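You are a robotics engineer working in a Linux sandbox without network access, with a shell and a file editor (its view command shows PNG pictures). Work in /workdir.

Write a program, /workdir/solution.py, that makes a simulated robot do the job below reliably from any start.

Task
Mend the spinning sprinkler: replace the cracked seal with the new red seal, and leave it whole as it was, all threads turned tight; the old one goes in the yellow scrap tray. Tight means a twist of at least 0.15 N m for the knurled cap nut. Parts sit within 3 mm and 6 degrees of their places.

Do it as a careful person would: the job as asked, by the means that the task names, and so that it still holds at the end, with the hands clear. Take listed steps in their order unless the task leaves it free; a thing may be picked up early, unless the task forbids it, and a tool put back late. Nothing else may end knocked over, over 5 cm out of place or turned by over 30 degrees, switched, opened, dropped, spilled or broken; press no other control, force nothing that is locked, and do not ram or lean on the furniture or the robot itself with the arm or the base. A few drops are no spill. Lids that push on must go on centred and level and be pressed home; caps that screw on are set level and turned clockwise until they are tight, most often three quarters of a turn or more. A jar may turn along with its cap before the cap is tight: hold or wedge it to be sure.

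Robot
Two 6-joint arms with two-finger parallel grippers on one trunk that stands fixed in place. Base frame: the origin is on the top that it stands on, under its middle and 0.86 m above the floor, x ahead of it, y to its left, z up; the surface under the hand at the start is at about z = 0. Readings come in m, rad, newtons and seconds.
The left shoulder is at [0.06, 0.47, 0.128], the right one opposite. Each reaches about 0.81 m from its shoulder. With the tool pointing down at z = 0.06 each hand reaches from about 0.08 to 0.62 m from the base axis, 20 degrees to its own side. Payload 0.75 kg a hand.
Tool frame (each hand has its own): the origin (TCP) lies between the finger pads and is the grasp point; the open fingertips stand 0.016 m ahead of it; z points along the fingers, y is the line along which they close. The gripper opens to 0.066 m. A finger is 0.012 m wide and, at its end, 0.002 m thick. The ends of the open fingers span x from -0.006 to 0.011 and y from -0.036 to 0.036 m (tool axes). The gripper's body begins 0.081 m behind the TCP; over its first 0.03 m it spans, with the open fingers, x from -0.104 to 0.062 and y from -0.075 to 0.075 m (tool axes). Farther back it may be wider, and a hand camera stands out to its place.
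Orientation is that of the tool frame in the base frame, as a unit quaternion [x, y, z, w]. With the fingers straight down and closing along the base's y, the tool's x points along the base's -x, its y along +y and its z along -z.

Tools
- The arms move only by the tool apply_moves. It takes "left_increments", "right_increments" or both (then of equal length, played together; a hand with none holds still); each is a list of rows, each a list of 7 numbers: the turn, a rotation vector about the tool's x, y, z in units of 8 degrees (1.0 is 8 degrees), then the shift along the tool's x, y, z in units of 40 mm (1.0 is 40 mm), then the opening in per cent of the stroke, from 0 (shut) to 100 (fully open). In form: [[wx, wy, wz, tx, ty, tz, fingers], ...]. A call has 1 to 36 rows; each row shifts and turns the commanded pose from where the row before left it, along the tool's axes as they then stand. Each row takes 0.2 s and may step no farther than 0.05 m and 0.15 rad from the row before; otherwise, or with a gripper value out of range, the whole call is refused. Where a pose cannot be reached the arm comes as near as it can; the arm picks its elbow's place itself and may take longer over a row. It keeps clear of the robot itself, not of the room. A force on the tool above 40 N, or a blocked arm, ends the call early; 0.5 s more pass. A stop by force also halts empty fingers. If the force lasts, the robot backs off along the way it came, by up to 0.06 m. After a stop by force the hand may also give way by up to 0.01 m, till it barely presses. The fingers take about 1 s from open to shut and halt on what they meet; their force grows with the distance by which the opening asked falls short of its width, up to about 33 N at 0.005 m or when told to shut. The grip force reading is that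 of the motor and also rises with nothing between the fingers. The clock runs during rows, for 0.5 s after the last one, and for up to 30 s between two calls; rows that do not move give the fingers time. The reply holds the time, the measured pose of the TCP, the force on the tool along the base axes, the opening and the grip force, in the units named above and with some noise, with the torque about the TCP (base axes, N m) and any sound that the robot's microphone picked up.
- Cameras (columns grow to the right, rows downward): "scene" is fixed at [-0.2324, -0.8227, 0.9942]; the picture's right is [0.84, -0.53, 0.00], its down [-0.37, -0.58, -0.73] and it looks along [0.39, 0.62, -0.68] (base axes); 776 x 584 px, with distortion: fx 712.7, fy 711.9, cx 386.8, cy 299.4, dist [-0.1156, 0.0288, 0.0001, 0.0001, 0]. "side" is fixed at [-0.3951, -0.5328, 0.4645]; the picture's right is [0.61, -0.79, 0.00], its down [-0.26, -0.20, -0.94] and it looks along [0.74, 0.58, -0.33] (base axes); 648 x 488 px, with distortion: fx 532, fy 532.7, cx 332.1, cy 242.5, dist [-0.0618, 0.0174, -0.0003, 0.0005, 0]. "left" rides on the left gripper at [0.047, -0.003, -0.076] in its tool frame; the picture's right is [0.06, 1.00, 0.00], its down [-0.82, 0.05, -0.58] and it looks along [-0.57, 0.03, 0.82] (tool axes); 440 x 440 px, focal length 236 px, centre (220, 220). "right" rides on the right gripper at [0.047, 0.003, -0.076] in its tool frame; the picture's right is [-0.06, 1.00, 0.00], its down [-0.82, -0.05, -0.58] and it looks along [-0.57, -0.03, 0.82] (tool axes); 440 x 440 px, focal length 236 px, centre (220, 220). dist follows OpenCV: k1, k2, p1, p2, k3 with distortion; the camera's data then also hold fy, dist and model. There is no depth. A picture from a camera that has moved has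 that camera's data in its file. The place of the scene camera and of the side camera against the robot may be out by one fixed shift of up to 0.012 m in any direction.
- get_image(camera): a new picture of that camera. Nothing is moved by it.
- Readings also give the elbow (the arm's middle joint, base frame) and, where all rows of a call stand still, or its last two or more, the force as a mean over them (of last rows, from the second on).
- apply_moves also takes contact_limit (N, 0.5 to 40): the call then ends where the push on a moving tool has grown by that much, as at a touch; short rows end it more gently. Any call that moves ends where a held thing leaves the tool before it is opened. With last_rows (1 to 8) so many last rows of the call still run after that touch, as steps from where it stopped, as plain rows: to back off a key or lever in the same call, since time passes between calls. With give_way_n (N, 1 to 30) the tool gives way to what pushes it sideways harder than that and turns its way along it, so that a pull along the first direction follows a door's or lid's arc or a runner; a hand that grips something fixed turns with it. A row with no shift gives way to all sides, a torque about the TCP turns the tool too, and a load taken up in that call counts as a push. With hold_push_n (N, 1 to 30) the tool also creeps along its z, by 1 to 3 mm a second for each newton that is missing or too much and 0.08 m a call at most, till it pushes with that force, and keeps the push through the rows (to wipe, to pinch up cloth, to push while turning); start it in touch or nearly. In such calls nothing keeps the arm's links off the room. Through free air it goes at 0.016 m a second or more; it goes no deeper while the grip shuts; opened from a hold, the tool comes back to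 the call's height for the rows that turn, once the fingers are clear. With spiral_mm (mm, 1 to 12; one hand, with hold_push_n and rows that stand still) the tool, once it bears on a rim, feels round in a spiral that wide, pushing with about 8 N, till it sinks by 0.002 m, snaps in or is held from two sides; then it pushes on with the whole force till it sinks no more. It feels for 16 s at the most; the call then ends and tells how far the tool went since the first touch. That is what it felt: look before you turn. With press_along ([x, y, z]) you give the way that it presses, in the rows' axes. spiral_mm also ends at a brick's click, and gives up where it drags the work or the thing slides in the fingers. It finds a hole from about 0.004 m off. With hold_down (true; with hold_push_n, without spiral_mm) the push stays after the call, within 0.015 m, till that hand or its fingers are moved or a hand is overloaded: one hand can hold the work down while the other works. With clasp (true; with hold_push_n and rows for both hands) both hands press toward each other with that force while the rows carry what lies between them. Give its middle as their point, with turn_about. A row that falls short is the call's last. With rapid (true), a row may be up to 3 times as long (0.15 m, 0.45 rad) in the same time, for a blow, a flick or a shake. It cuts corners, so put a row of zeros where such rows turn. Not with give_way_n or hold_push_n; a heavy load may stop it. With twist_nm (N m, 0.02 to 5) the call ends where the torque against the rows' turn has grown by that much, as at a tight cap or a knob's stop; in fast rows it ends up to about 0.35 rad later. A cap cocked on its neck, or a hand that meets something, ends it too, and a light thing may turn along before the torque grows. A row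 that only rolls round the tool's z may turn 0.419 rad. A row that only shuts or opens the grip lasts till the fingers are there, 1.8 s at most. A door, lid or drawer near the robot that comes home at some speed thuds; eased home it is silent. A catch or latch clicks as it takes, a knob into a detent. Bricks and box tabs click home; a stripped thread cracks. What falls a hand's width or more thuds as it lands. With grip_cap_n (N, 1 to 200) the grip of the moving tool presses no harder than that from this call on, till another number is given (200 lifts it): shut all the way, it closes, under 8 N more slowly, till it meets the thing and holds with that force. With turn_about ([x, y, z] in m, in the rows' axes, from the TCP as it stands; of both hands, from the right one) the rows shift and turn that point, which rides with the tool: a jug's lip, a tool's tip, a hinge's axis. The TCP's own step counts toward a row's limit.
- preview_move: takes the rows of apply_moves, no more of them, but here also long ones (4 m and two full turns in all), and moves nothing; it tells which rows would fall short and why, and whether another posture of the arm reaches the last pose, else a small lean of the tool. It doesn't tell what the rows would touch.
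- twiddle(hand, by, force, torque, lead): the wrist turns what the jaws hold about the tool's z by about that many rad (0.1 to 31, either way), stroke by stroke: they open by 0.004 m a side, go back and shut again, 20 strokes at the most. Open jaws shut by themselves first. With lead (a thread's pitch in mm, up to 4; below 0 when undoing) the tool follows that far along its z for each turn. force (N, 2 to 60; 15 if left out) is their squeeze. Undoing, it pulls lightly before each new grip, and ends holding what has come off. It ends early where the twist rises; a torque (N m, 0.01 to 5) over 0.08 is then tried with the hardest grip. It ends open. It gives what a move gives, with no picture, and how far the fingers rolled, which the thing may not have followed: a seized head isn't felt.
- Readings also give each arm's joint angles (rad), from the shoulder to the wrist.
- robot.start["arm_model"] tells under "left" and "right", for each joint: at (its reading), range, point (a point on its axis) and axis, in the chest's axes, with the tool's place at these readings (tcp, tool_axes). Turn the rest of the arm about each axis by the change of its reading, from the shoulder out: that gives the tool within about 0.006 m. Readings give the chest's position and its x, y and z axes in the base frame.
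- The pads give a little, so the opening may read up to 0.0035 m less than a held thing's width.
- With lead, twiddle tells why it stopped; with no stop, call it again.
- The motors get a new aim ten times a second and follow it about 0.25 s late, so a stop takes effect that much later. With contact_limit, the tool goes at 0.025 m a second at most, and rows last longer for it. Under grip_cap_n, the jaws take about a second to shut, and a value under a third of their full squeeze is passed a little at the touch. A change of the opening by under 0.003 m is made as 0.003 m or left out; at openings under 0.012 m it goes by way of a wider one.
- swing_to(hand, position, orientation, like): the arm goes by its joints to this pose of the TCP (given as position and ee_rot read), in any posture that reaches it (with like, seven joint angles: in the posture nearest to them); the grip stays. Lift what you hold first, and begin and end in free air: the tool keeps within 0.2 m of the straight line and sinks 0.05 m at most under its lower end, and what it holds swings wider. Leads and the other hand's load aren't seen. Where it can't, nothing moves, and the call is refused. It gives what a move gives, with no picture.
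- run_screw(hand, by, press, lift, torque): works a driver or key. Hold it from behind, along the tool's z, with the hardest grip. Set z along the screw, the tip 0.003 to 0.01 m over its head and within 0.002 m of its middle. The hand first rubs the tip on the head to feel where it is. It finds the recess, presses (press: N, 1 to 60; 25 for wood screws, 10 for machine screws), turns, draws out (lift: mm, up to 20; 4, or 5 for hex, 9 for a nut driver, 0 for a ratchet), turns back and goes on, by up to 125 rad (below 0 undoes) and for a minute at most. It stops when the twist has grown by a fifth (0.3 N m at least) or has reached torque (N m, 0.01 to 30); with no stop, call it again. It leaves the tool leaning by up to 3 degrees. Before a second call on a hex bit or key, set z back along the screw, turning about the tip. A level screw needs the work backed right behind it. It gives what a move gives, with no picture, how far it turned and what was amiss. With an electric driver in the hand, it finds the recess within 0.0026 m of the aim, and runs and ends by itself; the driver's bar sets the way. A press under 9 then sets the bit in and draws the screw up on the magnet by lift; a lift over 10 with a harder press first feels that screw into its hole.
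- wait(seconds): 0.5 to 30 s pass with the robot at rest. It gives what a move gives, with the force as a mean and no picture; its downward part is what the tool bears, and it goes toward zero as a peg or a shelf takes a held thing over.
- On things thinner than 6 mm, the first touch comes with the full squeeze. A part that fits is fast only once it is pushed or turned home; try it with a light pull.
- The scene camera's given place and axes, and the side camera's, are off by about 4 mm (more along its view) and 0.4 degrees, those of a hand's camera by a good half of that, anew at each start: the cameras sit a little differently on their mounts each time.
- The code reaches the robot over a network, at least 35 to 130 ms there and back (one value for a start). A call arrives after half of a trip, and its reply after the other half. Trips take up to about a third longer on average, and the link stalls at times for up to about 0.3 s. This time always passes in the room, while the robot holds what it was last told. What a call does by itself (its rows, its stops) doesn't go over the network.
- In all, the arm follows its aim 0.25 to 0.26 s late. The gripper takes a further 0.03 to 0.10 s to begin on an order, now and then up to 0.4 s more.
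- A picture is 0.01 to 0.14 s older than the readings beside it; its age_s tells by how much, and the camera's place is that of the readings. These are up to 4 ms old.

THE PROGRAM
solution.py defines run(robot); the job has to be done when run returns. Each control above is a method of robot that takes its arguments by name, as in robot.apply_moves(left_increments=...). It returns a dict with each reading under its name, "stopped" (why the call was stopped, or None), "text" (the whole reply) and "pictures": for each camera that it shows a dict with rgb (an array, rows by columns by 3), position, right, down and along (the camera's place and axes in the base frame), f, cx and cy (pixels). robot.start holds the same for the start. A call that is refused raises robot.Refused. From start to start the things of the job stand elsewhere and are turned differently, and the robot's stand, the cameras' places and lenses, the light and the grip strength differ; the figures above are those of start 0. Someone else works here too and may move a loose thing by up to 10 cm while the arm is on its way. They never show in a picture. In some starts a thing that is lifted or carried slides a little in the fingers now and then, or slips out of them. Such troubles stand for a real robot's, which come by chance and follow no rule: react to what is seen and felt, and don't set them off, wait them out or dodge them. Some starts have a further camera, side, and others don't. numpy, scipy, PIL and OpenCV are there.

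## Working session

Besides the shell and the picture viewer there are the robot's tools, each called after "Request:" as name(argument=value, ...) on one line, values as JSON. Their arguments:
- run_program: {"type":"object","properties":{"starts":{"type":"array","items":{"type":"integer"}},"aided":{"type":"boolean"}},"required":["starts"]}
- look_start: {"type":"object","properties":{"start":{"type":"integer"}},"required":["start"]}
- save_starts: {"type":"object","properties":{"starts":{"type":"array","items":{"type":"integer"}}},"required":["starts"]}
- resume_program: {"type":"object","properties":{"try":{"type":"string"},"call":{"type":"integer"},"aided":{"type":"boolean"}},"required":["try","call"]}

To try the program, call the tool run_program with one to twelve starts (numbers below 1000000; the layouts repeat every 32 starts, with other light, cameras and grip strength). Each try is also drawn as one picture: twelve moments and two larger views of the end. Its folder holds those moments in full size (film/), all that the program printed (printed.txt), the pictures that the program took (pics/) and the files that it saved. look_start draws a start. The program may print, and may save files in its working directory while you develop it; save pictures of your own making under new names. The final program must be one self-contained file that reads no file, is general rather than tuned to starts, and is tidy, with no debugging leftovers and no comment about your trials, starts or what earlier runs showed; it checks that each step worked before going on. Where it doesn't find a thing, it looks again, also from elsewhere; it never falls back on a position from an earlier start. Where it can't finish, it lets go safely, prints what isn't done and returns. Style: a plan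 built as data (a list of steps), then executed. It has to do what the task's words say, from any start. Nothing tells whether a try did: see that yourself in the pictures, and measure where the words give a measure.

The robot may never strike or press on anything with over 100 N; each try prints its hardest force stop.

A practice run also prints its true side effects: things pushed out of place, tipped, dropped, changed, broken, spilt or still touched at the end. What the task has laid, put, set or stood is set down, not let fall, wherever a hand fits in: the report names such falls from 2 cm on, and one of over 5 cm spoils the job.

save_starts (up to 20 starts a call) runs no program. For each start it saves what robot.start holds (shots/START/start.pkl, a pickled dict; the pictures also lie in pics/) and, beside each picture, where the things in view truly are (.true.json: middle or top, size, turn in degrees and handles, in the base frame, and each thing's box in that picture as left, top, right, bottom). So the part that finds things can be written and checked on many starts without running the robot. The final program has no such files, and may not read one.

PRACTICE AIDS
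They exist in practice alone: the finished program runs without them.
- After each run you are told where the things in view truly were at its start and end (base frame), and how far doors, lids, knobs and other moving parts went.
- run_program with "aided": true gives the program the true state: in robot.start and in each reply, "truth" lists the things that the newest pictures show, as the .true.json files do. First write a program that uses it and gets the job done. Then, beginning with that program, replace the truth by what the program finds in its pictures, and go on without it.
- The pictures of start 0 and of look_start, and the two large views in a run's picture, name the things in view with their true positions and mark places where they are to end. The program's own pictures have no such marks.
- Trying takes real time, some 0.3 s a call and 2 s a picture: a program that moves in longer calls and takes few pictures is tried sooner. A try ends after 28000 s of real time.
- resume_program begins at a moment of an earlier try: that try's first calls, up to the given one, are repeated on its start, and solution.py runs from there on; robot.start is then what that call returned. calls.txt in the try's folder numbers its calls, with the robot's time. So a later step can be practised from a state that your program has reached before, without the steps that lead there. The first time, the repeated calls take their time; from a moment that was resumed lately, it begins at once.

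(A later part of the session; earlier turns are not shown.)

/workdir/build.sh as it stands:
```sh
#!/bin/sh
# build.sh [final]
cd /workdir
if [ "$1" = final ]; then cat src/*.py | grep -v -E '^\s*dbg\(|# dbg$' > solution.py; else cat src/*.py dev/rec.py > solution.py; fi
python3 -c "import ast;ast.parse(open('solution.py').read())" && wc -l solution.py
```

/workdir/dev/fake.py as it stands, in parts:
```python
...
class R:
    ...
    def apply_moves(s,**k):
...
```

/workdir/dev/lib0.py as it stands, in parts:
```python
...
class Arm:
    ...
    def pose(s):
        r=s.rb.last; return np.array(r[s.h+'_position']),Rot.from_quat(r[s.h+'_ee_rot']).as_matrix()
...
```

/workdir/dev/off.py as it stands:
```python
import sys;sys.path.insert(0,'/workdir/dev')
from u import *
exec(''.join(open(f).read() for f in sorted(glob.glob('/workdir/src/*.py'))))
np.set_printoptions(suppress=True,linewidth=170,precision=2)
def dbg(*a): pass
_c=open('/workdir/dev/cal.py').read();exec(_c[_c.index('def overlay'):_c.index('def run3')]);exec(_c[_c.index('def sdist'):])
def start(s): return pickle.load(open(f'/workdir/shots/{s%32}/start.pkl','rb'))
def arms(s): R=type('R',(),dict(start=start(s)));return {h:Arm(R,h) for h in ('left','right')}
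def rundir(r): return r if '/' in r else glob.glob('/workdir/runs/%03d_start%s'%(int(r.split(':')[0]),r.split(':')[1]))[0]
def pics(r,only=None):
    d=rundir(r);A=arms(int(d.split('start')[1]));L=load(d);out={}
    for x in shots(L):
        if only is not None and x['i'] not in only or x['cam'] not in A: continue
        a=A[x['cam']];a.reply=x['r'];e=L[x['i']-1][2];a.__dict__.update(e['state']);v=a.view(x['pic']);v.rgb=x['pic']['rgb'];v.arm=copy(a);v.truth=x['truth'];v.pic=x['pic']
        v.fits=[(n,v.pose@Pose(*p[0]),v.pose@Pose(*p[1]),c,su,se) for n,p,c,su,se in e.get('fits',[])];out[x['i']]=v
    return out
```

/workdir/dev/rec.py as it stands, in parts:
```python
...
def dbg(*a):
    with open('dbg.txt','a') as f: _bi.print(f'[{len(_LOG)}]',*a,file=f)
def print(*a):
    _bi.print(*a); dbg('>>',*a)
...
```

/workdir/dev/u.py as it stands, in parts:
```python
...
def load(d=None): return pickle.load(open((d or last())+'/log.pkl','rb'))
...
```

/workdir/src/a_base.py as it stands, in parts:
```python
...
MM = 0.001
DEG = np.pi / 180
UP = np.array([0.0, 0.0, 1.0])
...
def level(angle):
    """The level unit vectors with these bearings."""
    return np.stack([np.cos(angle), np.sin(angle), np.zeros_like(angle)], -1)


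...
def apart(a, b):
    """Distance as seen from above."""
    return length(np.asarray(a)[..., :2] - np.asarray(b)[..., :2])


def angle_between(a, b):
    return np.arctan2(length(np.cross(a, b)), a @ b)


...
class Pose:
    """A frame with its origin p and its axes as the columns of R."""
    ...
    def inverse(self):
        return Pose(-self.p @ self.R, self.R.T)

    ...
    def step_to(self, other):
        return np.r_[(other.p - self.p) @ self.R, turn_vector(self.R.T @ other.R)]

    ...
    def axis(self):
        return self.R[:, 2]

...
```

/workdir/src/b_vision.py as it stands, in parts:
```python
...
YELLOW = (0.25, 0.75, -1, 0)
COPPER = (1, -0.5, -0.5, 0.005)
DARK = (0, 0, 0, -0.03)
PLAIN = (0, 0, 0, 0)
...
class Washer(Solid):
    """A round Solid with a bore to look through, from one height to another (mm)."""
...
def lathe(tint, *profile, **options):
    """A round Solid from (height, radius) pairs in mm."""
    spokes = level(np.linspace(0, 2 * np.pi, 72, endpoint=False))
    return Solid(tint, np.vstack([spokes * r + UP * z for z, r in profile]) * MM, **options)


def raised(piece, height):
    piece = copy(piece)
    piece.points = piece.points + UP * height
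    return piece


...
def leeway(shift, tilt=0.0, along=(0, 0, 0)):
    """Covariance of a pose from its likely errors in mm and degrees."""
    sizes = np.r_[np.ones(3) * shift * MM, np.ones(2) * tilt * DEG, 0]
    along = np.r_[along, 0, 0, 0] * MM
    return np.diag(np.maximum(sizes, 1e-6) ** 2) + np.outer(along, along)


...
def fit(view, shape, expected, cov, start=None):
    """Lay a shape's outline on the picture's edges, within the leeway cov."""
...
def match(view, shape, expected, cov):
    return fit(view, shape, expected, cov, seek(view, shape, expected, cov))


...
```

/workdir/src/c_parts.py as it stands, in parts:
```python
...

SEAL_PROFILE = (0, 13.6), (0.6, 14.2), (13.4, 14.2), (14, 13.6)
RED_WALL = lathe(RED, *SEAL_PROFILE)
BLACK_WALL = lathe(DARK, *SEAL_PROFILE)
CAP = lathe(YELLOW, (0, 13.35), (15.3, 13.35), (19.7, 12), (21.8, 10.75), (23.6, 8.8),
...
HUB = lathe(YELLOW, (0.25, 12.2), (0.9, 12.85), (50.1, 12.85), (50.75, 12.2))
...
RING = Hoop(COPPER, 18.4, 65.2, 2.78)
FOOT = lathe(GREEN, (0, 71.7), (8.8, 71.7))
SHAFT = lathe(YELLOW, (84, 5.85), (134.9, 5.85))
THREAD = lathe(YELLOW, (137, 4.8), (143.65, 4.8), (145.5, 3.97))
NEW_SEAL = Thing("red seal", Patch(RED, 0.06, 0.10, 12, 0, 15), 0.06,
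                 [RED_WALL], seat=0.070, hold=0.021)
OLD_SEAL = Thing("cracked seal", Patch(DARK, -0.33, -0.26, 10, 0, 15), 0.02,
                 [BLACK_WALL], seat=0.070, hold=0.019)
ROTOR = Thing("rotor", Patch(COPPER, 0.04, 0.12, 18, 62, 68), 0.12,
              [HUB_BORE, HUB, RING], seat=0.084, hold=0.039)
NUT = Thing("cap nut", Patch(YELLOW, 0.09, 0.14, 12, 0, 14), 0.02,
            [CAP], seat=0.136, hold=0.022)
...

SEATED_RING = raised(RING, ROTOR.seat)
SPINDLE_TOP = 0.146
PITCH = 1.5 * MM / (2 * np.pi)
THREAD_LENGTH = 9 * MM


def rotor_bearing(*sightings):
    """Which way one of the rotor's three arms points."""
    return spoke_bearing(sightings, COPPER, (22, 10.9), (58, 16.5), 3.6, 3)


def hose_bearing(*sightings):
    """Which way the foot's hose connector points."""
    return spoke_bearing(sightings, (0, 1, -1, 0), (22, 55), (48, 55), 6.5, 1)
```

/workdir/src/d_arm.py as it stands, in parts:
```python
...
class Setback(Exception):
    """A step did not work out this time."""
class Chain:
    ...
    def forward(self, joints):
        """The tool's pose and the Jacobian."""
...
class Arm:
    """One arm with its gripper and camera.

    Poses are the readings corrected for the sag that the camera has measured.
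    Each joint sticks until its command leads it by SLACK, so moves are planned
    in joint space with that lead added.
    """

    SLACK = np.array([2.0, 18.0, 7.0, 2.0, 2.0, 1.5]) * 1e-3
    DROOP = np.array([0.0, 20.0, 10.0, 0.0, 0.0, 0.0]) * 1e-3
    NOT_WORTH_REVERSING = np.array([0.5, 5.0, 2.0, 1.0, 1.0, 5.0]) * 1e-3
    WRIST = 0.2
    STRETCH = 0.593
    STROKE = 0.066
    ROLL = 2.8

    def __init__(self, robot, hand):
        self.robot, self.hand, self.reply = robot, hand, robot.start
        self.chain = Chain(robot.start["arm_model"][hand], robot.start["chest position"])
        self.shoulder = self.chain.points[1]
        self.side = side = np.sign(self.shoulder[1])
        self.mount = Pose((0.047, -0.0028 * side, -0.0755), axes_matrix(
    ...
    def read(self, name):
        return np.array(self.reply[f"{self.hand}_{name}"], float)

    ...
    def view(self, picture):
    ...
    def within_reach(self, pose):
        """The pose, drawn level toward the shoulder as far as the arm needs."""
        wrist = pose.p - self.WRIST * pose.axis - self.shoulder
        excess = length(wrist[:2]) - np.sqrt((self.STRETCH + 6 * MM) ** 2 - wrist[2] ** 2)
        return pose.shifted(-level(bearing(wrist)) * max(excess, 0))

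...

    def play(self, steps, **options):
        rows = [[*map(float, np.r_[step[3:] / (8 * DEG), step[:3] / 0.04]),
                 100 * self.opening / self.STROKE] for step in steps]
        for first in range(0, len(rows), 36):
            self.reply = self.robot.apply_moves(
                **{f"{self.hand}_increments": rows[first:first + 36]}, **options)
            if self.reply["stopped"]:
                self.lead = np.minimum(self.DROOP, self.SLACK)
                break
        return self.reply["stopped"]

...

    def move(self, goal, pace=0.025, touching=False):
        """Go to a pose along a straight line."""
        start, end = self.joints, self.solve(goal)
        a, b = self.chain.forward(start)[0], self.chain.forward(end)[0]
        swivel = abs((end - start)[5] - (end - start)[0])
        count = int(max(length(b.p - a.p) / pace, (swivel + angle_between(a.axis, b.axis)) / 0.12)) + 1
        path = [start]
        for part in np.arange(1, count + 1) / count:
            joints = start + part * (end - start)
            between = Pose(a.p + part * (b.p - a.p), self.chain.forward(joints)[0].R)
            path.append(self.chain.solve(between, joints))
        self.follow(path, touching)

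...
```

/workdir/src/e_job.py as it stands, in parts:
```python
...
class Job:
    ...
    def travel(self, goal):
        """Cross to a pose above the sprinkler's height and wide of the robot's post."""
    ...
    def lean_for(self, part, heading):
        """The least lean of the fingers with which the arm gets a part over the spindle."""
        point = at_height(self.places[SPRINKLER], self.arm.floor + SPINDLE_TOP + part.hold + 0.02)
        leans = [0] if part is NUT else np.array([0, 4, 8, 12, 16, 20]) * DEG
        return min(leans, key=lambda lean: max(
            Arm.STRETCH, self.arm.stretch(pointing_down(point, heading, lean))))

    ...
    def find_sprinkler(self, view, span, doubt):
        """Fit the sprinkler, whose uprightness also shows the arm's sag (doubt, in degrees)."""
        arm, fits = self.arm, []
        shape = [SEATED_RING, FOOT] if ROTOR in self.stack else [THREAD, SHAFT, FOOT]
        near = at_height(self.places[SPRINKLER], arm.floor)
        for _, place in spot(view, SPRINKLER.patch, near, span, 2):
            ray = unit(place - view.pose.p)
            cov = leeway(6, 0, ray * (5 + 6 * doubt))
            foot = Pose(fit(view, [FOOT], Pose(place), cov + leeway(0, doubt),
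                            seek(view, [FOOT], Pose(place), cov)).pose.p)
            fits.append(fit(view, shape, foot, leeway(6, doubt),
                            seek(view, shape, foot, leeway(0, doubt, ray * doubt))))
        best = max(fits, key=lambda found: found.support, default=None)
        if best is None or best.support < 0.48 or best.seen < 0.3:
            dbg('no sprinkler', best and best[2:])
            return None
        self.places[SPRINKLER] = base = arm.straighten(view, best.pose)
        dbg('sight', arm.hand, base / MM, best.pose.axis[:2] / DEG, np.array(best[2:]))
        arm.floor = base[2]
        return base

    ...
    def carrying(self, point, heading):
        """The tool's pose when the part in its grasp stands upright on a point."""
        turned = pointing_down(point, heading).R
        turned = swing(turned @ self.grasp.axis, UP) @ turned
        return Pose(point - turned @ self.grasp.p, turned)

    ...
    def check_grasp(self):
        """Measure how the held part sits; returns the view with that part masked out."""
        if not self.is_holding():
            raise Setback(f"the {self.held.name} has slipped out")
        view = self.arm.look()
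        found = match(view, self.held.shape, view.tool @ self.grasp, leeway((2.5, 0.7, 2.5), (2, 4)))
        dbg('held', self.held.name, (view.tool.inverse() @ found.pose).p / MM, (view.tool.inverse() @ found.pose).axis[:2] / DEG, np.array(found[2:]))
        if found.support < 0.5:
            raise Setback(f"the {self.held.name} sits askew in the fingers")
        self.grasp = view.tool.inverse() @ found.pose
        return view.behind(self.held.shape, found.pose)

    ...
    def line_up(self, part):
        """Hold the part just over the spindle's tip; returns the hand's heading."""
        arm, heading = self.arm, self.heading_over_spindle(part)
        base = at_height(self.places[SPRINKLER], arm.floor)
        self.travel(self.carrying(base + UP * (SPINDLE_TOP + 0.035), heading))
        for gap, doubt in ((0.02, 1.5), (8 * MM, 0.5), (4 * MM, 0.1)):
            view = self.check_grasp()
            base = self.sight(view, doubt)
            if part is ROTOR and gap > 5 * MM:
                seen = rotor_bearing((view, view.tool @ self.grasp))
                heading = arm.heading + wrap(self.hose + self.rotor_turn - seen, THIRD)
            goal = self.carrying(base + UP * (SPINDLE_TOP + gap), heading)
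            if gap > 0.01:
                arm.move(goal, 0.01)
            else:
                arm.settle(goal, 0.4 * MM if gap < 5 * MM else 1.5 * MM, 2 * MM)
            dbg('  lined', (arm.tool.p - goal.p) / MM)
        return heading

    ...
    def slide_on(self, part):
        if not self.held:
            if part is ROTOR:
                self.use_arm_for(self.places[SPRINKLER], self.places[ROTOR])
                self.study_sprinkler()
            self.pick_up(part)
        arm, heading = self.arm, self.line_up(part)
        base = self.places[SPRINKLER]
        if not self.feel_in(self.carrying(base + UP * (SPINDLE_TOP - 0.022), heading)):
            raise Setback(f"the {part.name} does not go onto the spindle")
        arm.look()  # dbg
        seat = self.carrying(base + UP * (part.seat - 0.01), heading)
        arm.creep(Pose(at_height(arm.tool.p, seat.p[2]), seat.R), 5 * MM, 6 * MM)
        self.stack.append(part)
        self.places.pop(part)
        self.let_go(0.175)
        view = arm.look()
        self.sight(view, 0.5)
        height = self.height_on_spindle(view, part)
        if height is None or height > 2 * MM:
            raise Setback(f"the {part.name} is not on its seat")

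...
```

```bash
cd /workdir && python3 - <<'E'
def sub(f,a,b,n=1):
    s=open(f).read();assert s.count(a)>=1,(f,a);open(f,'w').write(s.replace(a,b))
open('dev/ed.py','w').write('''def sub(f,a,b):
    f=[x for x in __import__('glob').glob('/workdir/src/'+f+'*.py')][0]
    s=open(f).read();assert s.count(a)==1,(f,s.count(a),a);open(f,'w').write(s.replace(a,b))
def between(f,a,z,b):
    f=[x for x in __import__('glob').glob('/workdir/src/'+f+'*.py')][0]
    s=open(f).read();i=s.index(a);j=s.index(z,i+1) if z else len(s);open(f,'w').write(s[:i]+b+s[j:])
''')
exec(open('dev/ed.py').read())
sub('c','SEAL_PROFILE = (0, 13.6), (0.6, 14.2), (13.4, 14.2), (14, 13.6)','SEAL_PROFILE = (0, 13.8), (0.3, 14.1), (13.7, 14.1), (14, 13.8)')
sub('c','BLACK_WALL =','RED_WASHER = Washer(RED_WALL, 6.07, 1.3, 12.7)\nBLACK_WALL =')
sub('c','[RED_WALL], seat','[RED_WASHER], seat')
sub('c','SHAFT = lathe(YELLOW, (84, 5.85), (134.9, 5.85))','''COLLAR = lathe(GOLD, (70, 11.2))
SHAFT = lathe(PLAIN, (83.5, 5.75), (134.9, 5.75), weight=0.5)
BARE_SHAFT = lathe(PLAIN, (70, 5.75), (134.9, 5.75), weight=0.5)''')
sub('b','COPPER =','GOLD = (0.5, 0, -0.5, 0.02)\nCOPPER =')
sub('c','SEATED_RING = raised(RING, ROTOR.seat)\n','''SEATED_RING = raised(RING, ROTOR.seat)
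SEATED_HUB = raised(HUB, ROTOR.seat)
SEATED_OLD = raised(BLACK_WALL, OLD_SEAL.seat)
SEATED_NEW = raised(RED_WALL, NEW_SEAL.seat)

# What shows of the sprinkler, by the topmost part that is on it.
ASSEMBLY = {
    None: [THREAD, BARE_SHAFT, COLLAR, FOOT],
    OLD_SEAL: [THREAD, SHAFT, SEATED_OLD, FOOT],
    NEW_SEAL: [THREAD, SHAFT, SEATED_NEW, FOOT],
    ROTOR: [THREAD, SEATED_HUB, SEATED_RING, FOOT],
    NUT: [SEATED_RING, FOOT],
}

''')
sub('e','shape = [SEATED_RING, FOOT] if ROTOR in self.stack else [THREAD, SHAFT, FOOT]','shape = ASSEMBLY[self.stack[-1] if self.stack else None]')
# arm
between('d','    SLACK = np','    NOT_WORTH','')
sub('d','''    Each joint sticks until its command leads it by SLACK, so moves are planned
    in joint space with that lead added.''','''    Each joint sticks until its command leads it by some slack, so moves are
    planned in joint space with that lead added.''')
between('d','    def play(','    def move(','''    def softness(self, joints):
        """Each joint's slack and droop; the shoulder's grow with its load."""
        tool = self.chain.forward(joints)[0]
        lever = apart(tool.p - self.WRIST * tool.axis, self.shoulder)
        return np.array([[2.3, 4 + 33 * lever, 6.3, 1.7, 3.5, 2.5], [0, 48 * lever, 6.5, 0, 0, 0]]) * 1e-3

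    def play(self, steps, **options):
        rows = [[*map(float, np.r_[step[3:] / (8 * DEG), step[:3] / 0.04]),
                 100 * self.opening / self.STROKE] for step in steps]
        for first in range(0, len(rows), 36):
            self.reply = self.robot.apply_moves(
                **{f"{self.hand}_increments": rows[first:first + 36]}, **options)
            if self.reply["stopped"]:
                self.lead = self.softness(self.joints).min(0)
                break
        return self.reply["stopped"]

    def follow(self, path, touching=False):
        """Play a joint path.  In touch, lead beyond the slack is a push and is remembered."""
        lead, last = self.lead, path[0]
        commands = [last + lead - self.softness(last)[1]]
        for joints in path[1:]:
            slack, droop = self.softness(joints)
            moving = np.abs(joints - last) > 3e-4
            wanted = np.where(moving, np.sign(joints - last) * slack, np.clip(lead, -slack, slack))
            if len(commands) == 1 and (wanted * lead < -2e-5).any():
                commands += [commands[0] + (wanted - lead) * part for part in (0.5, 1)]
            lead, last = wanted, np.where(moving, joints, last)
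            commands.append(joints + lead - droop)
        poses = [self.chain.forward(command)[0] for command in commands]
        if self.play([a.step_to(b) for a, b in zip(poses, poses[1:] + poses[-1:])]):
            raise Setback(f"the {self.hand} arm was stopped: {self.reply['stopped']}")
        short = np.abs(path[-1] - path[0])[:3].max() < 0.08
        self.lead = lead + (path[-1] - self.joints) * (short or touching)
        if not touching:
            self.lead = np.clip(self.lead, -slack, slack)

''')
sub('d','    STRETCH = 0.593\n','    STRETCH = 0.599\n    EASY_STRETCH = 0.572\n')
sub('d','(self.STRETCH + 6 * MM)','self.STRETCH')
sub('e','Arm.STRETCH, self','Arm.EASY_STRETCH, self')
between('e','        found = match(view, self.held.shape','        dbg(\'held','''        expected = view.tool @ self.grasp
        found = match(view, self.held.shape, expected, leeway((2.5, 2.5, 2.5), 5))
        dbg('free', (view.tool.inverse() @ found.pose).p / MM, (view.tool.inverse() @ found.pose).axis[:2] / DEG, np.array(found[2:]))
        if self.held is not ROTOR and angle_between(found.pose.axis, expected.axis) < 4 * DEG:
            found = fit(view, self.held.shape, expected, leeway(1.5), Pose(found.pose.p, expected.R))
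''')
sub('e','''        self.travel(self.carrying(base + UP * (SPINDLE_TOP + 0.035), heading))
        for gap, doubt in ((0.02, 1.5), (8 * MM, 0.5), (4 * MM, 0.1)):''','''        self.travel(self.carrying(base + UP * (SPINDLE_TOP + 0.035) + 0.02 * level(heading), heading))
        for gap, doubt in ((0.02, 1.5), (8 * MM, 0.3), (4 * MM, 0.15)):''')
sub('e','seat.R), 5 * MM, 6 * MM)','seat.R), 5 * MM, 10 * MM)')
sub('e','(part.seat - 0.01), heading)','(part.seat - 0.014), heading)')
E
./build.sh
```

```text
1366 solution.py
```

Request:
run_program(starts=[0,1,2,4,5,6,7,8], aided=true)

```text
start 0: the program ran to its end; ended at 594 s after 404 calls; force stops 0; side effects: none; picture: runs/015_start0/film.png
truly, at the start (base frame, m): sprinkler foot middle [0.227, -0.047, 0.073], turned -63.0 degrees; red seal middle [0.211, 0.13, 0.011], turned -109.0 degrees; sprinkler rotor middle [0.214, -0.052, 0.125], turned -63.0 degrees; knurled cap nut middle [0.222, -0.05, 0.149], turned -63.0 degrees; cracked seal middle [0.222, -0.05, 0.077], turned -63.0 degrees; yellow scrap tray top [0.262, -0.247, 0.004], turned -47.0 degrees; yellow scrap tray middle [0.262, -0.247, 0.014], turned -47.0 degrees; spares dish middle [0.211, 0.13, 0.004], turned -109.0 degrees; sprinkler leaflet middle [0.606, -0.229, 0.133], turned -105.0 degrees
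truly, at the end (base frame, m): sprinkler foot middle [0.227, -0.047, 0.073], turned -63.0 degrees; red seal middle [0.223, -0.05, 0.077], turned -114.0 degrees; sprinkler rotor middle [0.22, -0.057, 0.125], turned -8.0 degrees; knurled cap nut middle [0.222, -0.049, 0.149], turned -151.0 degrees; cracked seal middle [0.254, -0.252, 0.011], turned -87.0 degrees; yellow scrap tray top [0.262, -0.247, 0.004], turned -47.0 degrees; yellow scrap tray middle [0.262, -0.247, 0.014], turned -47.0 degrees; spares dish middle [0.21, 0.13, 0.004], turned -109.0 degrees; sprinkler leaflet middle [0.606, -0.229, 0.133], turned -105.0 degrees

start 1: the program ran to its end; ended at 583 s after 405 calls; force stops 0; side effects: none; picture: runs/015_start1/film.png
truly, at the start (base frame, m): sprinkler foot middle [0.204, -0.055, 0.073], turned -91.0 degrees; red seal middle [0.104, 0.095, 0.011], turned -83.0 degrees; sprinkler rotor middle [0.191, -0.053, 0.125], turned -91.0 degrees; knurled cap nut middle [0.199, -0.055, 0.149], turned -91.0 degrees; cracked seal middle [0.199, -0.055, 0.077], turned -91.0 degrees; yellow scrap tray top [0.204, -0.224, 0.004], turned -59.0 degrees; yellow scrap tray middle [0.204, -0.224, 0.014], turned -59.0 degrees; sprinkler leaflet middle [0.469, -0.332, 0.133], turned -75.0 degrees
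truly, at the end (base frame, m): sprinkler foot middle [0.203, -0.054, 0.073], turned -91.0 degrees; red seal middle [0.198, -0.054, 0.077], turned -77.0 degrees; sprinkler rotor middle [0.196, -0.062, 0.125], turned -2.0 degrees; knurled cap nut middle [0.198, -0.054, 0.149], turned -177.0 degrees; cracked seal middle [0.2, -0.225, 0.011], turned -103.0 degrees; yellow scrap tray top [0.204, -0.224, 0.004], turned -59.0 degrees; sprinkler leaflet middle [0.469, -0.332, 0.133], turned -75.0 degrees; yellow scrap tray middle [0.204, -0.224, 0.014], turned -59.0 degrees

start 2: the program ran to its end; ended at 336 s after 231 calls; force stops 0; side effects: none; picture: runs/015_start2/film.png
truly, at the start (base frame, m): sprinkler foot middle [0.144, -0.047, 0.073], turned -84.0 degrees; red seal middle [0.208, 0.166, 0.011], turned -78.0 degrees; sprinkler rotor middle [0.13, -0.047, 0.125], turned -84.0 degrees; knurled cap nut middle [0.138, -0.047, 0.149], turned -84.0 degrees; cracked seal middle [0.138, -0.047, 0.077], turned -84.0 degrees; yellow scrap tray top [0.258, -0.253, 0.004], turned -93.0 degrees; sprinkler leaflet middle [0.441, -0.157, 0.133], turned -92.0 degrees; yellow scrap tray middle [0.258, -0.253, 0.014], turned -93.0 degrees
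truly, at the end (base frame, m): sprinkler foot middle [0.143, -0.047, 0.073], turned -84.0 degrees; red seal middle [0.138, -0.048, 0.077], turned -95.0 degrees; sprinkler rotor middle [0.034, -0.264, 0.041], turned -34.0 degrees; knurled cap nut middle [0.135, -0.259, 0.013], turned 108.0 degrees; cracked seal middle [0.253, -0.254, 0.011], turned -28.0 degrees; yellow scrap tray top [0.258, -0.253, 0.004], turned -93.0 degrees; yellow scrap tray middle [0.258, -0.253, 0.014], turned -93.0 degrees; spares dish middle [0.207, 0.165, 0.004], turned -78.0 degrees
put the rotor back: the rotor has been moved

start 4: the program ran to its end; ended at 599 s after 412 calls; force stops 0; side effects: none; picture: runs/015_start4/film.png
truly, at the start (base frame, m): sprinkler foot middle [0.33, -0.039, 0.073], turned -105.0 degrees; red seal middle [0.145, 0.05, 0.011], turned -116.0 degrees; sprinkler rotor middle [0.318, -0.034, 0.125], turned -105.0 degrees; knurled cap nut middle [0.325, -0.037, 0.149], turned -105.0 degrees; cracked seal middle [0.325, -0.037, 0.077], turned -105.0 degrees; yellow scrap tray top [0.229, -0.224, 0.004], turned -116.0 degrees; yellow scrap tray middle [0.229, -0.224, 0.014], turned -116.0 degrees; spares dish middle [0.145, 0.05, 0.004], turned -116.0 degrees; sprinkler leaflet middle [0.611, -0.139, 0.133], turned -91.0 degrees
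truly, at the end (base frame, m): sprinkler foot middle [0.331, -0.038, 0.073], turned -105.0 degrees; red seal middle [0.326, -0.036, 0.077], turned -163.0 degrees; sprinkler rotor middle [0.317, -0.036, 0.125], turned -85.0 degrees; knurled cap nut middle [0.325, -0.037, 0.149], turned -164.0 degrees; cracked seal middle [0.227, -0.225, 0.011], turned -83.0 degrees; yellow scrap tray top [0.23, -0.223, 0.004], turned -116.0 degrees; yellow scrap tray middle [0.23, -0.223, 0.014], turned -116.0 degrees

start 5: the program ran to its end; ended at 378 s after 254 calls; force stops 0; side effects: none; picture: runs/015_start5/film.png
truly, at the start (base frame, m): sprinkler foot middle [0.172, -0.038, 0.073], turned -81.0 degrees; red seal middle [0.154, 0.169, 0.011], turned -70.0 degrees; sprinkler rotor middle [0.159, -0.038, 0.125], turned -81.0 degrees; knurled cap nut middle [0.167, -0.039, 0.149], turned -81.0 degrees; cracked seal middle [0.167, -0.039, 0.077], turned -81.0 degrees; yellow scrap tray top [0.16, -0.2, 0.004], turned -92.0 degrees; sprinkler leaflet middle [0.502, -0.149, 0.133], turned -111.0 degrees; yellow scrap tray middle [0.16, -0.2, 0.014], turned -92.0 degrees; spares dish middle [0.154, 0.169, 0.004], turned -70.0 degrees
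truly, at the end (base frame, m): sprinkler foot middle [0.172, -0.038, 0.073], turned -81.0 degrees; red seal middle [0.167, -0.038, 0.077], turned -75.0 degrees; sprinkler rotor middle [0.337, -0.445, 0.041], turned -141.0 degrees; knurled cap nut middle [0.018, -0.247, 0.013], turned -139.0 degrees; cracked seal middle [0.159, -0.2, 0.011], turned -69.0 degrees; yellow scrap tray top [0.16, -0.2, 0.004], turned -92.0 degrees; yellow scrap tray middle [0.16, -0.2, 0.014], turned -92.0 degrees; sprinkler leaflet middle [0.502, -0.149, 0.133], turned -111.0 degrees; spares dish middle [0.154, 0.169, 0.004], turned -70.0 degrees
put the rotor back: the right arm was stopped: stopped in row 6 (right hand): the held thing left the tool; the commanded pose is now the measured one

start 6: the program ran to its end; ended at 428 s after 307 calls; force stops 0; side effects: sp nut is still touched; picture: runs/015_start6/film.png
truly, at the start (base frame, m): sprinkler foot middle [0.175, -0.053, 0.073], turned -74.0 degrees; red seal middle [0.228, 0.131, 0.011], turned -90.0 degrees; sprinkler rotor middle [0.162, -0.056, 0.125], turned -74.0 degrees; knurled cap nut middle [0.17, -0.055, 0.149], turned -74.0 degrees; cracked seal middle [0.17, -0.055, 0.077], turned -74.0 degrees; yellow scrap tray top [0.175, -0.267, 0.004], turned -54.0 degrees; sprinkler leaflet middle [0.438, -0.153, 0.133], turned -103.0 degrees; yellow scrap tray middle [0.175, -0.267, 0.014], turned -54.0 degrees
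truly, at the end (base frame, m): sprinkler foot middle [0.175, -0.053, 0.073], turned -74.0 degrees; red seal middle [0.17, -0.054, 0.077], turned -103.0 degrees; sprinkler rotor middle [0.162, -0.058, 0.125], turned -56.0 degrees; knurled cap nut middle [0.171, -0.053, 0.166], turned -165.0 degrees; cracked seal middle [0.17, -0.266, 0.011], turned -70.0 degrees; yellow scrap tray top [0.175, -0.266, 0.004], turned -54.0 degrees; spares dish middle [0.227, 0.131, 0.004], turned -90.0 degrees; yellow scrap tray middle [0.175, -0.266, 0.014], turned -54.0 degrees; sprinkler leaflet middle [0.438, -0.153, 0.133], turned -103.0 degrees
start the cap nut on its thread: the cap nut sits askew in the fingers

start 7: the program ran to its end; ended at 347 s after 227 calls; force stops 0; side effects: none; picture: runs/015_start7/film.png
truly, at the start (base frame, m): sprinkler foot middle [0.193, -0.045, 0.073], turned -81.0 degrees; red seal middle [0.191, 0.155, 0.011], turned -55.0 degrees; sprinkler rotor middle [0.18, -0.046, 0.125], turned -81.0 degrees; knurled cap nut middle [0.188, -0.046, 0.149], turned -81.0 degrees; cracked seal middle [0.188, -0.046, 0.077], turned -81.0 degrees; yellow scrap tray top [0.227, -0.238, 0.004], turned -74.0 degrees; sprinkler leaflet middle [0.459, -0.275, 0.133], turned -84.0 degrees; yellow scrap tray middle [0.227, -0.238, 0.014], turned -74.0 degrees; spares dish middle [0.191, 0.155, 0.004], turned -55.0 degrees
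truly, at the end (base frame, m): sprinkler foot middle [0.193, -0.045, 0.073], turned -81.0 degrees; red seal middle [0.188, -0.046, 0.077], turned -73.0 degrees; sprinkler rotor middle [0.034, -0.244, 0.041], turned -46.0 degrees; knurled cap nut middle [0.27, -0.334, 0.013], turned 148.0 degrees; cracked seal middle [0.225, -0.235, 0.011], turned -86.0 degrees; yellow scrap tray top [0.227, -0.237, 0.004], turned -74.0 degrees; yellow scrap tray middle [0.227, -0.237, 0.014], turned -74.0 degrees; spares dish middle [0.192, 0.155, 0.004], turned -55.0 degrees
put the rotor back: the rotor has been moved

start 8: the program ran to its end; ended at 145 s after 94 calls; force stops 0; side effects: none; picture: runs/015_start8/film.png
truly, at the start (base frame, m): sprinkler foot middle [0.341, -0.043, 0.073], turned -88.0 degrees; red seal middle [0.04, 0.128, 0.011], turned -115.0 degrees; sprinkler rotor middle [0.327, -0.042, 0.125], turned -88.0 degrees; knurled cap nut middle [0.336, -0.043, 0.149], turned -88.0 degrees; cracked seal middle [0.336, -0.043, 0.077], turned -88.0 degrees; yellow scrap tray top [0.307, -0.236, 0.004], turned -76.0 degrees; yellow scrap tray middle [0.307, -0.236, 0.014], turned -76.0 degrees; sprinkler leaflet middle [0.591, -0.221, 0.133], turned -101.0 degrees; spares dish middle [0.04, 0.128, 0.004], turned -115.0 degrees
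truly, at the end (base frame, m): sprinkler foot middle [0.341, -0.043, 0.073], turned -88.0 degrees; red seal middle [0.04, 0.128, 0.011], turned -115.0 degrees; sprinkler rotor middle [0.327, -0.042, 0.125], turned -88.0 degrees; knurled cap nut middle [0.335, -0.043, 0.158], turned -37.0 degrees; cracked seal middle [0.336, -0.043, 0.077], turned -88.0 degrees; yellow scrap tray top [0.307, -0.236, 0.004], turned -76.0 degrees; yellow scrap tray middle [0.307, -0.236, 0.014], turned -76.0 degrees; sprinkler leaflet middle [0.591, -0.221, 0.133], turned -101.0 degrees; spares dish middle [0.04, 0.128, 0.004], turned -115.0 degrees
unscrew the cap nut and set it aside: the right arm was stopped: stopped in row 1 (right hand): the held thing left the tool; the commanded pose is now the measured one
```

```bash
cd /workdir && for s in 2 5 6 7 8; do echo "-- $s"; tail -n 9 runs/015_start$s/dbg.txt | cut -c1-150; done; for s in 0 1 2 4 5 6 7; do echo $s $(grep -h -E 'study' runs/015_start$s/dbg.txt) $(grep -h -o -m1 'sprfoo[^|]*' runs/015_start$s/dbg.txt) rubs $(grep -c '  rub' runs/015_start$s/dbg.txt); done; grep -o -E '^\[[0-9]*\]|sprrot[^|]*' runs/015_start1/dbg.txt | grep -B1 sprrot | grep -v '^--' | paste - - | tail -12
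```

```text
-- 2
[218] on spindle red seal [0.01 0.12 0.43] [1.   0.46]
[218] ===== put the rotor back 313.8
[222] sight right [135.38 -53.52   5.96] [ 0.08 -0.16] [0.87 0.88]
[224] sight right [136.2  -53.87   6.71] [0.29 0.04] [0.86 0.88]
[224] study 118.00000000000001 85.0
[226] find rotor [0.78] [ -20.29 -230.56    6.43] [-0.09  0.33]
[230] TRUE sprrot 34 -264 0 -34 0 |
[230] find rotor [] None None
[230] >> put the rotor back: the rotor has been moved
-- 5
[238] sight right [167.51 -42.57   3.18] [0.15 0.01] [0.85 0.88]
[238] study 115.0 -17.499999999999993
[240] find rotor [0.73] [ 339.81 -448.63    1.99] [ 0.09 -0.08]
[244] find rotor [0.74] [ 340.76 -449.05    0.86] [ 0.14 -0.13]
[246] find rotor [0.74] [ 340.97 -449.4     0.57] [0.3  0.13]
[252] grip rotor 0.0251 33.6
[253] TEXT ['stopped in row 6 (right hand): the held thing left the tool; the commanded pose is now the measured one']
[253] >> put the rotor back: the right arm was stopped: stopped in row 6 (right hand): the held thing left the tool; the commanded pose is now the mea
[254] TRUE sprrot 337 -445 0 -141 0 |
-- 6
[304] TRUE capnut 170 -54 165 -165 0 |
[304] free [ 0.76  0.13 21.07] [-0.07 -0.51] [0.61 0.75]
[304] held cap nut [ 0.77  0.02 21.02] [-0.  0.] [0.6  0.76]
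[304] sight right [165.76 -50.7    0.7 ] [0.02 0.05] [0.7  0.62]
[305]   lined [ 0.61  0.46 -0.52]
[306] TRUE capnut 171 -53 153 -165 0 |
[306] free [ 0.99 -0.02 21.24] [-1.1   0.72] [0.47 0.77]
[306] held cap nut [ 0.74  0.12 21.15] [-0.  0.] [0.47 0.75]
[306] >> start the cap nut on its thread: the cap nut sits askew in the fingers
-- 7
[214] on spindle red seal [-0.05  0.09  0.41] [1.   0.45]
[214] ===== put the rotor back 322.2
[218] sight right [193.23 -55.61  -0.03] [-0.2  -0.29] [0.89 0.88]
[220] sight right [193.07 -54.2    1.42] [0.34 0.01] [0.9  0.88]
[220] study 32.0 74.0
[222] find rotor [0.92] [ -10.02 -210.41    1.05] [-0.29  0.32]
[226] TRUE sprrot 34 -244 0 -46 0 |
[226] find rotor [0.13] [   0.67 -194.27   -4.6 ] [-0.02 -0.08]
[226] >> put the rotor back: the rotor has been moved
-- 8
[91] sight right [333.79 -41.94   3.85] [ 0.04 -0.01] [0.88 0.8 ]
[92] TRUE capnut 336 -43 145 -35 0 |
[92] free [ 5.49  0.68 24.86] [ 4.47 -0.27] [0.66 0.69]
[92] held cap nut [ 5.49  0.68 24.86] [ 4.47 -0.27] [0.66 0.69]
[92] parking rotor [ 0.08 -0.23  0.  ] [0.02 0.07 0.02 0.1  0.08 0.03 0.18]
[92] parking cap nut [ 0.3  -0.41  0.  ] [0.03 0.37 0.11 0.15 0.21 0.04 0.5  0.12]
[93] TEXT ['stopped in row 1 (right hand): the held thing left the tool; the commanded pose is now the measured one']
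[93] >> unscrew the cap nut and set it aside: the right arm was stopped: stopped in row 1 (right hand): the held thing left the tool; the commanded po
[94] TRUE capnut 335 -43 145 -37 0 | crasea 336 -43 70 -88 0 |
0 [16] study 54.0 56.5 [244] study 106.0 328.49999999999994 sprfoo 227 -47 0 -63 0 rubs 5
1 [16] study 20.5 27.5 [234] study 110.5 67.0 sprfoo 204 -55 0 -91 0 rubs 3
2 [16] study 99.0 36.5 [224] study 118.00000000000001 85.0 sprfoo 144 -47 0 -84 0 rubs 0
4 [17] study 74.5 16.0 [251] study 95.5 -15.500000000000012 sprfoo 330 -39 0 -105 0 rubs 9
5 [17] study 94.5 40.0 [238] study 115.0 -17.499999999999993 sprfoo 172 -38 0 -81 0 rubs 0
6 [16] study 94.5 44.0 [229] study 113.0 95.5 sprfoo 175 -53 0 -74 0 rubs 1
7 [16] study 32.5 39.5 [220] study 32.0 74.0 sprfoo 193 -45 0 -81 0 rubs 0
[6]	sprrot 191 -53 84 -91 0 
[104]	sprrot 191 -53 91 -90 0 
[106]	sprrot 192 -54 159 -91 0 
[121]	sprrot -13 -234 0 -50 0 
[249]	sprrot -13 -235 29 -50 0 
[254]	sprrot 214 -51 180 1 1 
[256]	sprrot 198 -63 166 0 0 
[259]	sprrot 196 -62 154 -1 1 
[281]	sprrot 198 -63 125 -1 0 
[296]	sprrot 197 -63 84 -1 0 
[348]	sprrot 197 -62 84 -1 0 
[403]	sprrot 196 -62 84 -2 0 
```

```bash
cd /workdir && awk -F'[][]' '$2>=70 && $2<=91' runs/015_start8/dbg.txt | cut -c1-110; grep -h -E "free|held|lined" runs/015_start{0,4}/dbg.txt | cut -c1-90; python3 dev/show.py 15:6:299,304,306+15:8:92+15:4:326,330 440 220,200,70 2>&1 | tail -1; grep -h "held cap" runs/015_start{6,4}/dbg.txt | cut -c1-6
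```

```text
[75] grip cap nut 0.027 33.1
[76] stroke 33.418000083751025 None [-0.32 -0.07 -0.04] 0.027
[79] TRUE capnut 335 -43 143 16 0 |
[79] sight right [333.38 -41.84   3.79] [ 0.01 -0.08] [0.68 0.83]
[79] on spindle cap nut [-0.05  0.17  7.16] [0.5 1. ]
[84] grip cap nut 0.0267 33.5
[85] stroke 38.9980005984017 None [-0.29  0.13  0.  ] 0.0264
[86]    creep [-0.2 -0.3 -2.4] 171.2 [-5.8 -8.5 -0.1] [ 0.16 -0.1  -0.02]
[87]    creep [-0.5 -0.3 -3.4] 173.0 [ -7.9 -12.2  -7.5] [ 0.31 -0.25 -0.02]
[88]    creep [-0.8 -0.6 -2.5] 176.7 [ -9.3 -12.5  -7.1] [ 0.3  -0.23 -0.02]
[89]    creep [-0.9 -0.5 -1.9] 180.1 [ -8.9 -12.5  -5.2] [ 0.3  -0.17  0.  ]
[90]    creep [-0.9 -0.4 -1.1] 183.7 [ -9.8 -13.6  -6.3] [ 0.23 -0.22 -0.01]
[91] TRUE capnut 335 -43 145 -35 0 |
[91] sight right [333.79 -41.94   3.85] [ 0.04 -0.01] [0.88 0.8 ]
[85] free [ 0.59  0.1  21.97] [-1.02 -0.35] [0.75 0.72]
[85] held cap nut [ 0.54  0.11 21.74] [-0. -0.] [0.71 0.74]
[117] free [ 1.88 -0.31 39.8 ] [1.04 0.64] [0.89 0.65]
[117] held rotor [ 1.88 -0.31 39.8 ] [1.04 0.64] [0.89 0.65]
[146] free [ 2.54  0.03 18.05] [-1.47  0.59] [0.84 0.71]
[146] held cracked seal [ 2.34  0.08 18.26] [-0.  0.] [0.84 0.71]
[183] free [ 2.08 -0.03 23.28] [-7.52  0.41] [0.95 0.77]
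[183] held red seal [ 2.42  0.   22.62] [-7.97  0.  ] [0.86 0.76]
[187] free [ 2.26  0.02 23.29] [-9.3   0.51] [0.86 0.74]
[187] held red seal [ 2.42  0.01 23.03] [-7.97  0.  ] [0.87 0.76]
[188]   lined [ 1.28  0.84 -3.79]
[189] free [ 2.29  0.05 23.2 ] [-9.08  0.12] [0.99 0.75]
[189] held red seal [ 2.21  0.02 23.28] [-7.97  0.  ] [0.93 0.75]
[192]   lined [-0.58  0.32 -1.1 ]
[193] free [ 2.16  0.   23.3 ] [-8.98  0.51] [0.91 0.75]
[193] held red seal [ 2.08  0.01 23.38] [-7.97 -0.  ] [0.87 0.76]
[198]   lined [0.29 0.12 0.58]
[261] free [ 1.95 -0.04 39.59] [0.84 0.19] [0.94 0.64]
[261] held rotor [ 1.95 -0.04 39.59] [0.84 0.19] [0.94 0.64]
[265] free [ 1.99 -0.03 39.57] [1.  0.2] [0.92 0.63]
[265] held rotor [ 1.99 -0.03 39.57] [1.  0.2] [0.92 0.63]
[266]   lined [ 0.95  0.96 -1.44]
[267] free [ 2.01 -0.04 39.56] [1.   0.23] [0.91 0.63]
[267] held rotor [ 2.01 -0.04 39.56] [1.   0.23] [0.91 0.63]
[268]   lined [-0.71  0.19  0.66]
[269] free [ 2.02 -0.03 39.53] [0.99 0.23] [0.87 0.63]
[269] held rotor [ 2.02 -0.03 39.53] [0.99 0.23] [0.87 0.63]
[272]   lined [0.35 0.02 1.33]
[319] free [ 2.33 -0.01 23.77] [ 1.38 -0.15] [0.93 0.73]
[319] held cap nut [ 2.32 -0.05 24.18] [ 0. -0.] [0.93 0.75]
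[323] free [ 2.03 -0.04 24.79] [0.31 0.63] [0.96 0.76]
[323] held cap nut [ 2.05  0.01 24.85] [0. 0.] [0.95 0.76]
[324]   lined [-1.08  0.88  0.57]
[325] free [ 2.03 -0.03 24.78] [ 0.42 -0.31] [0.96 0.75]
[325] held cap nut [ 2.   -0.07 24.95] [ 0. -0.] [0.96 0.75]
[326]   lined [ 0.07 -0.09  0.9 ]
[327] free [ 1.99 -0.01 25.15] [ 0.07 -0.23] [0.68 0.76]
[327] held cap nut [ 2.01 -0.03 25.13] [ 0. -0.] [0.66 0.76]
[330]   lined [ 0.21 -0.13 -0.23]
[95] free [-1.04 -0.01 20.6 ] [-1.82  0.01] [0.71 0.74]
[95] held cap nut [-1.09  0.04 20.21] [-0. -0.] [0.72 0.73]
[123] free [ 4.55 -0.13 38.64] [-7.44  0.35] [0.74 0.62]
[123] held rotor [ 4.55 -0.13 38.64] [-7.44  0.35] [0.74 0.62]
[152] free [ 2.81  0.07 18.42] [-4.37 -0.48] [0.65 0.66]
[152] held cracked seal [ 2.73  0.02 18.57] [-4. -0.] [0.63 0.66]
[186] free [ 2.26 -0.18 22.74] [-0.23  0.58] [0.92 0.81]
[186] held red seal [ 2.93 -0.38 22.45] [-4. -0.] [0.57 0.78]
[190] free [ 3.1   0.06 21.07] [-1.71  0.63] [0.96 0.76]
[190] held red seal [ 3.32  0.09 21.08] [-4. -0.] [0.9  0.76]
[191]   lined [-0.68  0.11 -0.54]
[192] free [ 2.69 -0.02 21.69] [-1.05  0.38] [0.9  0.78]
[192] held red seal [ 3.39 -0.17 20.97] [-4. -0.] [0.71 0.77]
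[194]   lined [ 0.39 -0.31 -1.38]
[195] free [ 2.69 -0.03 21.65] [-0.7   0.09] [0.84 0.78]
[195] held red seal [ 3.45 -0.29 20.84] [-4. -0.] [0.64 0.76]
[201]   lined [-0.88 -0.8   0.91]
[267] free [ 3.   -0.08 39.65] [-4.03  0.35] [0.8  0.63]
[267] held rotor [ 3.   -0.08 39.65] [-4.03  0.35] [0.8  0.63]
[271] free [ 2.99 -0.13 39.79] [-4.07  0.42] [0.8  0.63]
[271] held rotor [ 2.99 -0.13 39.79] [-4.07  0.42] [0.8  0.63]
[272]   lined [ 0.22 -0.53  1.11]
[273] free [ 2.99 -0.11 39.84] [-4.09  0.41] [0.78 0.63]
[273] held rotor [ 2.99 -0.11 39.84] [-4.09  0.41] [0.78 0.63]
[274]   lined [-0.02  1.09  0.26]
[275] free [ 2.98 -0.12 39.85] [-4.08  0.41] [0.8  0.63]
[275] held rotor [ 2.98 -0.12 39.85] [-4.08  0.41] [0.8  0.63]
[280]   lined [-0.27 -0.16  0.43]
[325] free [ 0.16 -0.25 22.55] [0.68 0.78] [0.88 0.76]
[325] held cap nut [ 0.17 -0.14 22.7 ] [0. 0.] [0.86 0.76]
[329] free [ 0.49 -0.12 22.26] [-1.41 -0.64] [0.92 0.77]
[329] held cap nut [ 0.34 -0.15 22.32] [ 0. -0.] [0.86 0.74]
[330]   lined [-0.64 -0.44 -0.28]
[331] free [ 0.43 -0.1  22.16] [-0.26 -0.28] [0.84 0.75]
[331] held cap nut [ 0.39 -0.12 22.18] [-0. -0.] [0.88 0.74]
[332]   lined [ 0.23 -0.14  1.26]
[333] free [ 0.32 -0.11 22.51] [-0.57  0.23] [0.81 0.75]
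[333] held cap nut [ 0.34 -0.11 22.3 ] [-0. -0.] [0.78 0.75]
[337]   lined [-0.03 -0.05 -0.95]
KeyError: 299
[83] h
[298] 
[302] 
[304] 
[306] 
[95] h
[325] 
[329] 
[331] 
[333] 
```

```bash
cd /workdir && cat > dev/tr.py <<'E'
exec(open('/workdir/dev/off.py').read())
L=load(rundir(sys.argv[1]));h=sys.argv[2];names=sys.argv[5].split(',')
for i in range(int(sys.argv[3]),min(int(sys.argv[4]),len(L))+1):
    n,k,r=L[i-1];T=[([round(c*1e3) for c in t['centre'][:2]],round(t['foot_top_z'][0]*1e3),t['yaw'],t['tilt']) for t in r.get('truth') or [] if 'centre' in t and any(x in t['name'] for x in names)]
    if n=='get_image': print(i,'pic',*T)
    else: print(i,np.array(r[h+'_position'])*1e3,r[h+'_width'],r[h+'_grip_force'],r[h+'_wrist_force'],len(k.get(h+'_increments',[])),r['time_s'],*T)
E
python3 dev/tr.py 15:8 right 84 94 nut; python3 dev/tr.py 15:5 right 251 254 rotor;python3 dev/tr.py 15:4 left 176 187 red,dish; python3 dev/show.py 15:6:298,304,306+15:8:92+15:4:186,329 440 220,200,70
```

```text
84 [333.7 -42.3 170.3] 0.0267 33.5 [-9.0, -12.8, -0.1] 2 132.7 ([335, -43], 143, 15.0, 0)
85 [334.7 -42.  170.8] 0.0264 33.2 [6.0, 10.7, 12.5] 16 136.4 ([336, -43], 145, -29.0, 0)
86 [334.5 -42.3 171.2] 0.0264 33.1 [-5.8, -8.5, -0.1] 2 137.5 ([336, -43], 145, -29.0, 0)
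87 [334.2 -42.3 173. ] 0.0264 33.1 [-7.9, -12.2, -7.5] 3 138.8 ([335, -43], 146, -29.0, 0)
88 [333.9 -42.6 176.7] 0.0264 33.2 [-9.3, -12.5, -7.1] 3 140.0 ([335, -44], 150, -29.0, 0)
89 [333.8 -42.5 180.1] 0.0249 32.6 [-8.9, -12.5, -5.2] 3 141.1 ([335, -43], 145, -30.0, 0)
90 [333.8 -42.4 183.7] 0.0222 32.8 [-9.8, -13.6, -6.3] 3 142.3 ([335, -43], 145, -35.0, 0)
91 pic ([335, -43], 145, -35.0, 0)
92 pic ([336, -43], 145, -35.0, 0)
93 [335.8 -44.3 189.8] 0.0 24.5 [3.3, 4.3, 3.0] 4 145.2 ([335, -43], 145, -37.0, 0)
94 pic ([335, -43], 145, -37.0, 0)
251 [ 342.6 -449.1   38.7] 0.046 0.1 [-6.2, 0.5, -0.9] 2 373.8 ([338, -444], 0, -138.0, 0)
252 [ 342.6 -449.8   38.9] 0.0251 33.6 [-3.8, -0.6, 1.0] 2 375.2 ([338, -443], -1, -138.0, 1)
253 [ 342.2 -449.2   68.9] 0.0 24.9 [-1.6, -0.8, -1.1] 6 377.7 ([337, -445], 0, -141.0, 0)
254 pic ([337, -445], 0, -141.0, 0)
176 pic ([145, 50], 4, -116.0, 0) ([145, 50], 0, -116.0, 0)
177 [267.9 396.3 301.9] 0.0661 0.0 [0.0, -0.3, -0.8] 0 274.4 ([145, 50], 4, -116.0, 0) ([145, 50], 0, -116.0, 0)
178 pic ([145, 50], 4, -116.0, 0) ([145, 50], 0, -116.0, 0)
179 [267.9 396.3 301.9] 0.0661 0.0 [-0.4, 0.6, -0.2] 0 276.1 ([145, 50], 4, -116.0, 0) ([145, 50], 0, -116.0, 0)
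180 [267.9 396.3 301.9] 0.0661 0.0 [0.8, -0.8, 0.0] 0 277.3 ([145, 50], 4, -116.0, 0) ([145, 50], 0, -116.0, 0)
181 [267.9 396.3 301.9] 0.0661 0.1 [0.2, 0.6, 0.6] 0 278.3 ([145, 50], 4, -116.0, 0) ([145, 50], 0, -116.0, 0)
182 [267.9 396.3 301.9] 0.0661 0.1 [0.1, 0.3, 0.2] 0 279.3 ([145, 50], 4, -116.0, 0) ([145, 50], 0, -116.0, 0)
183 [267.9 396.3 301.9] 0.0661 0.0 [-0.4, -0.1, -0.5] 0 280.4 ([145, 50], 4, -116.0, 0) ([145, 50], 0, -116.0, 0)
184 [267.9 396.3 301.9] 0.0661 0.1 [-0.2, 0.9, -0.7] 0 281.8 ([144, 50], 5, -116.0, 0) ([144, 50], 0, -116.0, 0)
185 [267.9 396.3 301.9] 0.0661 0.0 [-0.1, 0.6, -0.1] 0 283.6 ([143, 50], 33, -117.0, 0) ([144, 50], 0, -116.0, 0)
186 pic ([143, 50], 33, -117.0, 0) ([144, 50], 0, -116.0, 0)
187 [267.9 396.3 301.9] 0.0661 0.1 [0.0, 0.0, 0.7] 0 286.2 ([144, 42], 213, -117.0, 0) ([144, 50], 0, -116.0, 0)
```

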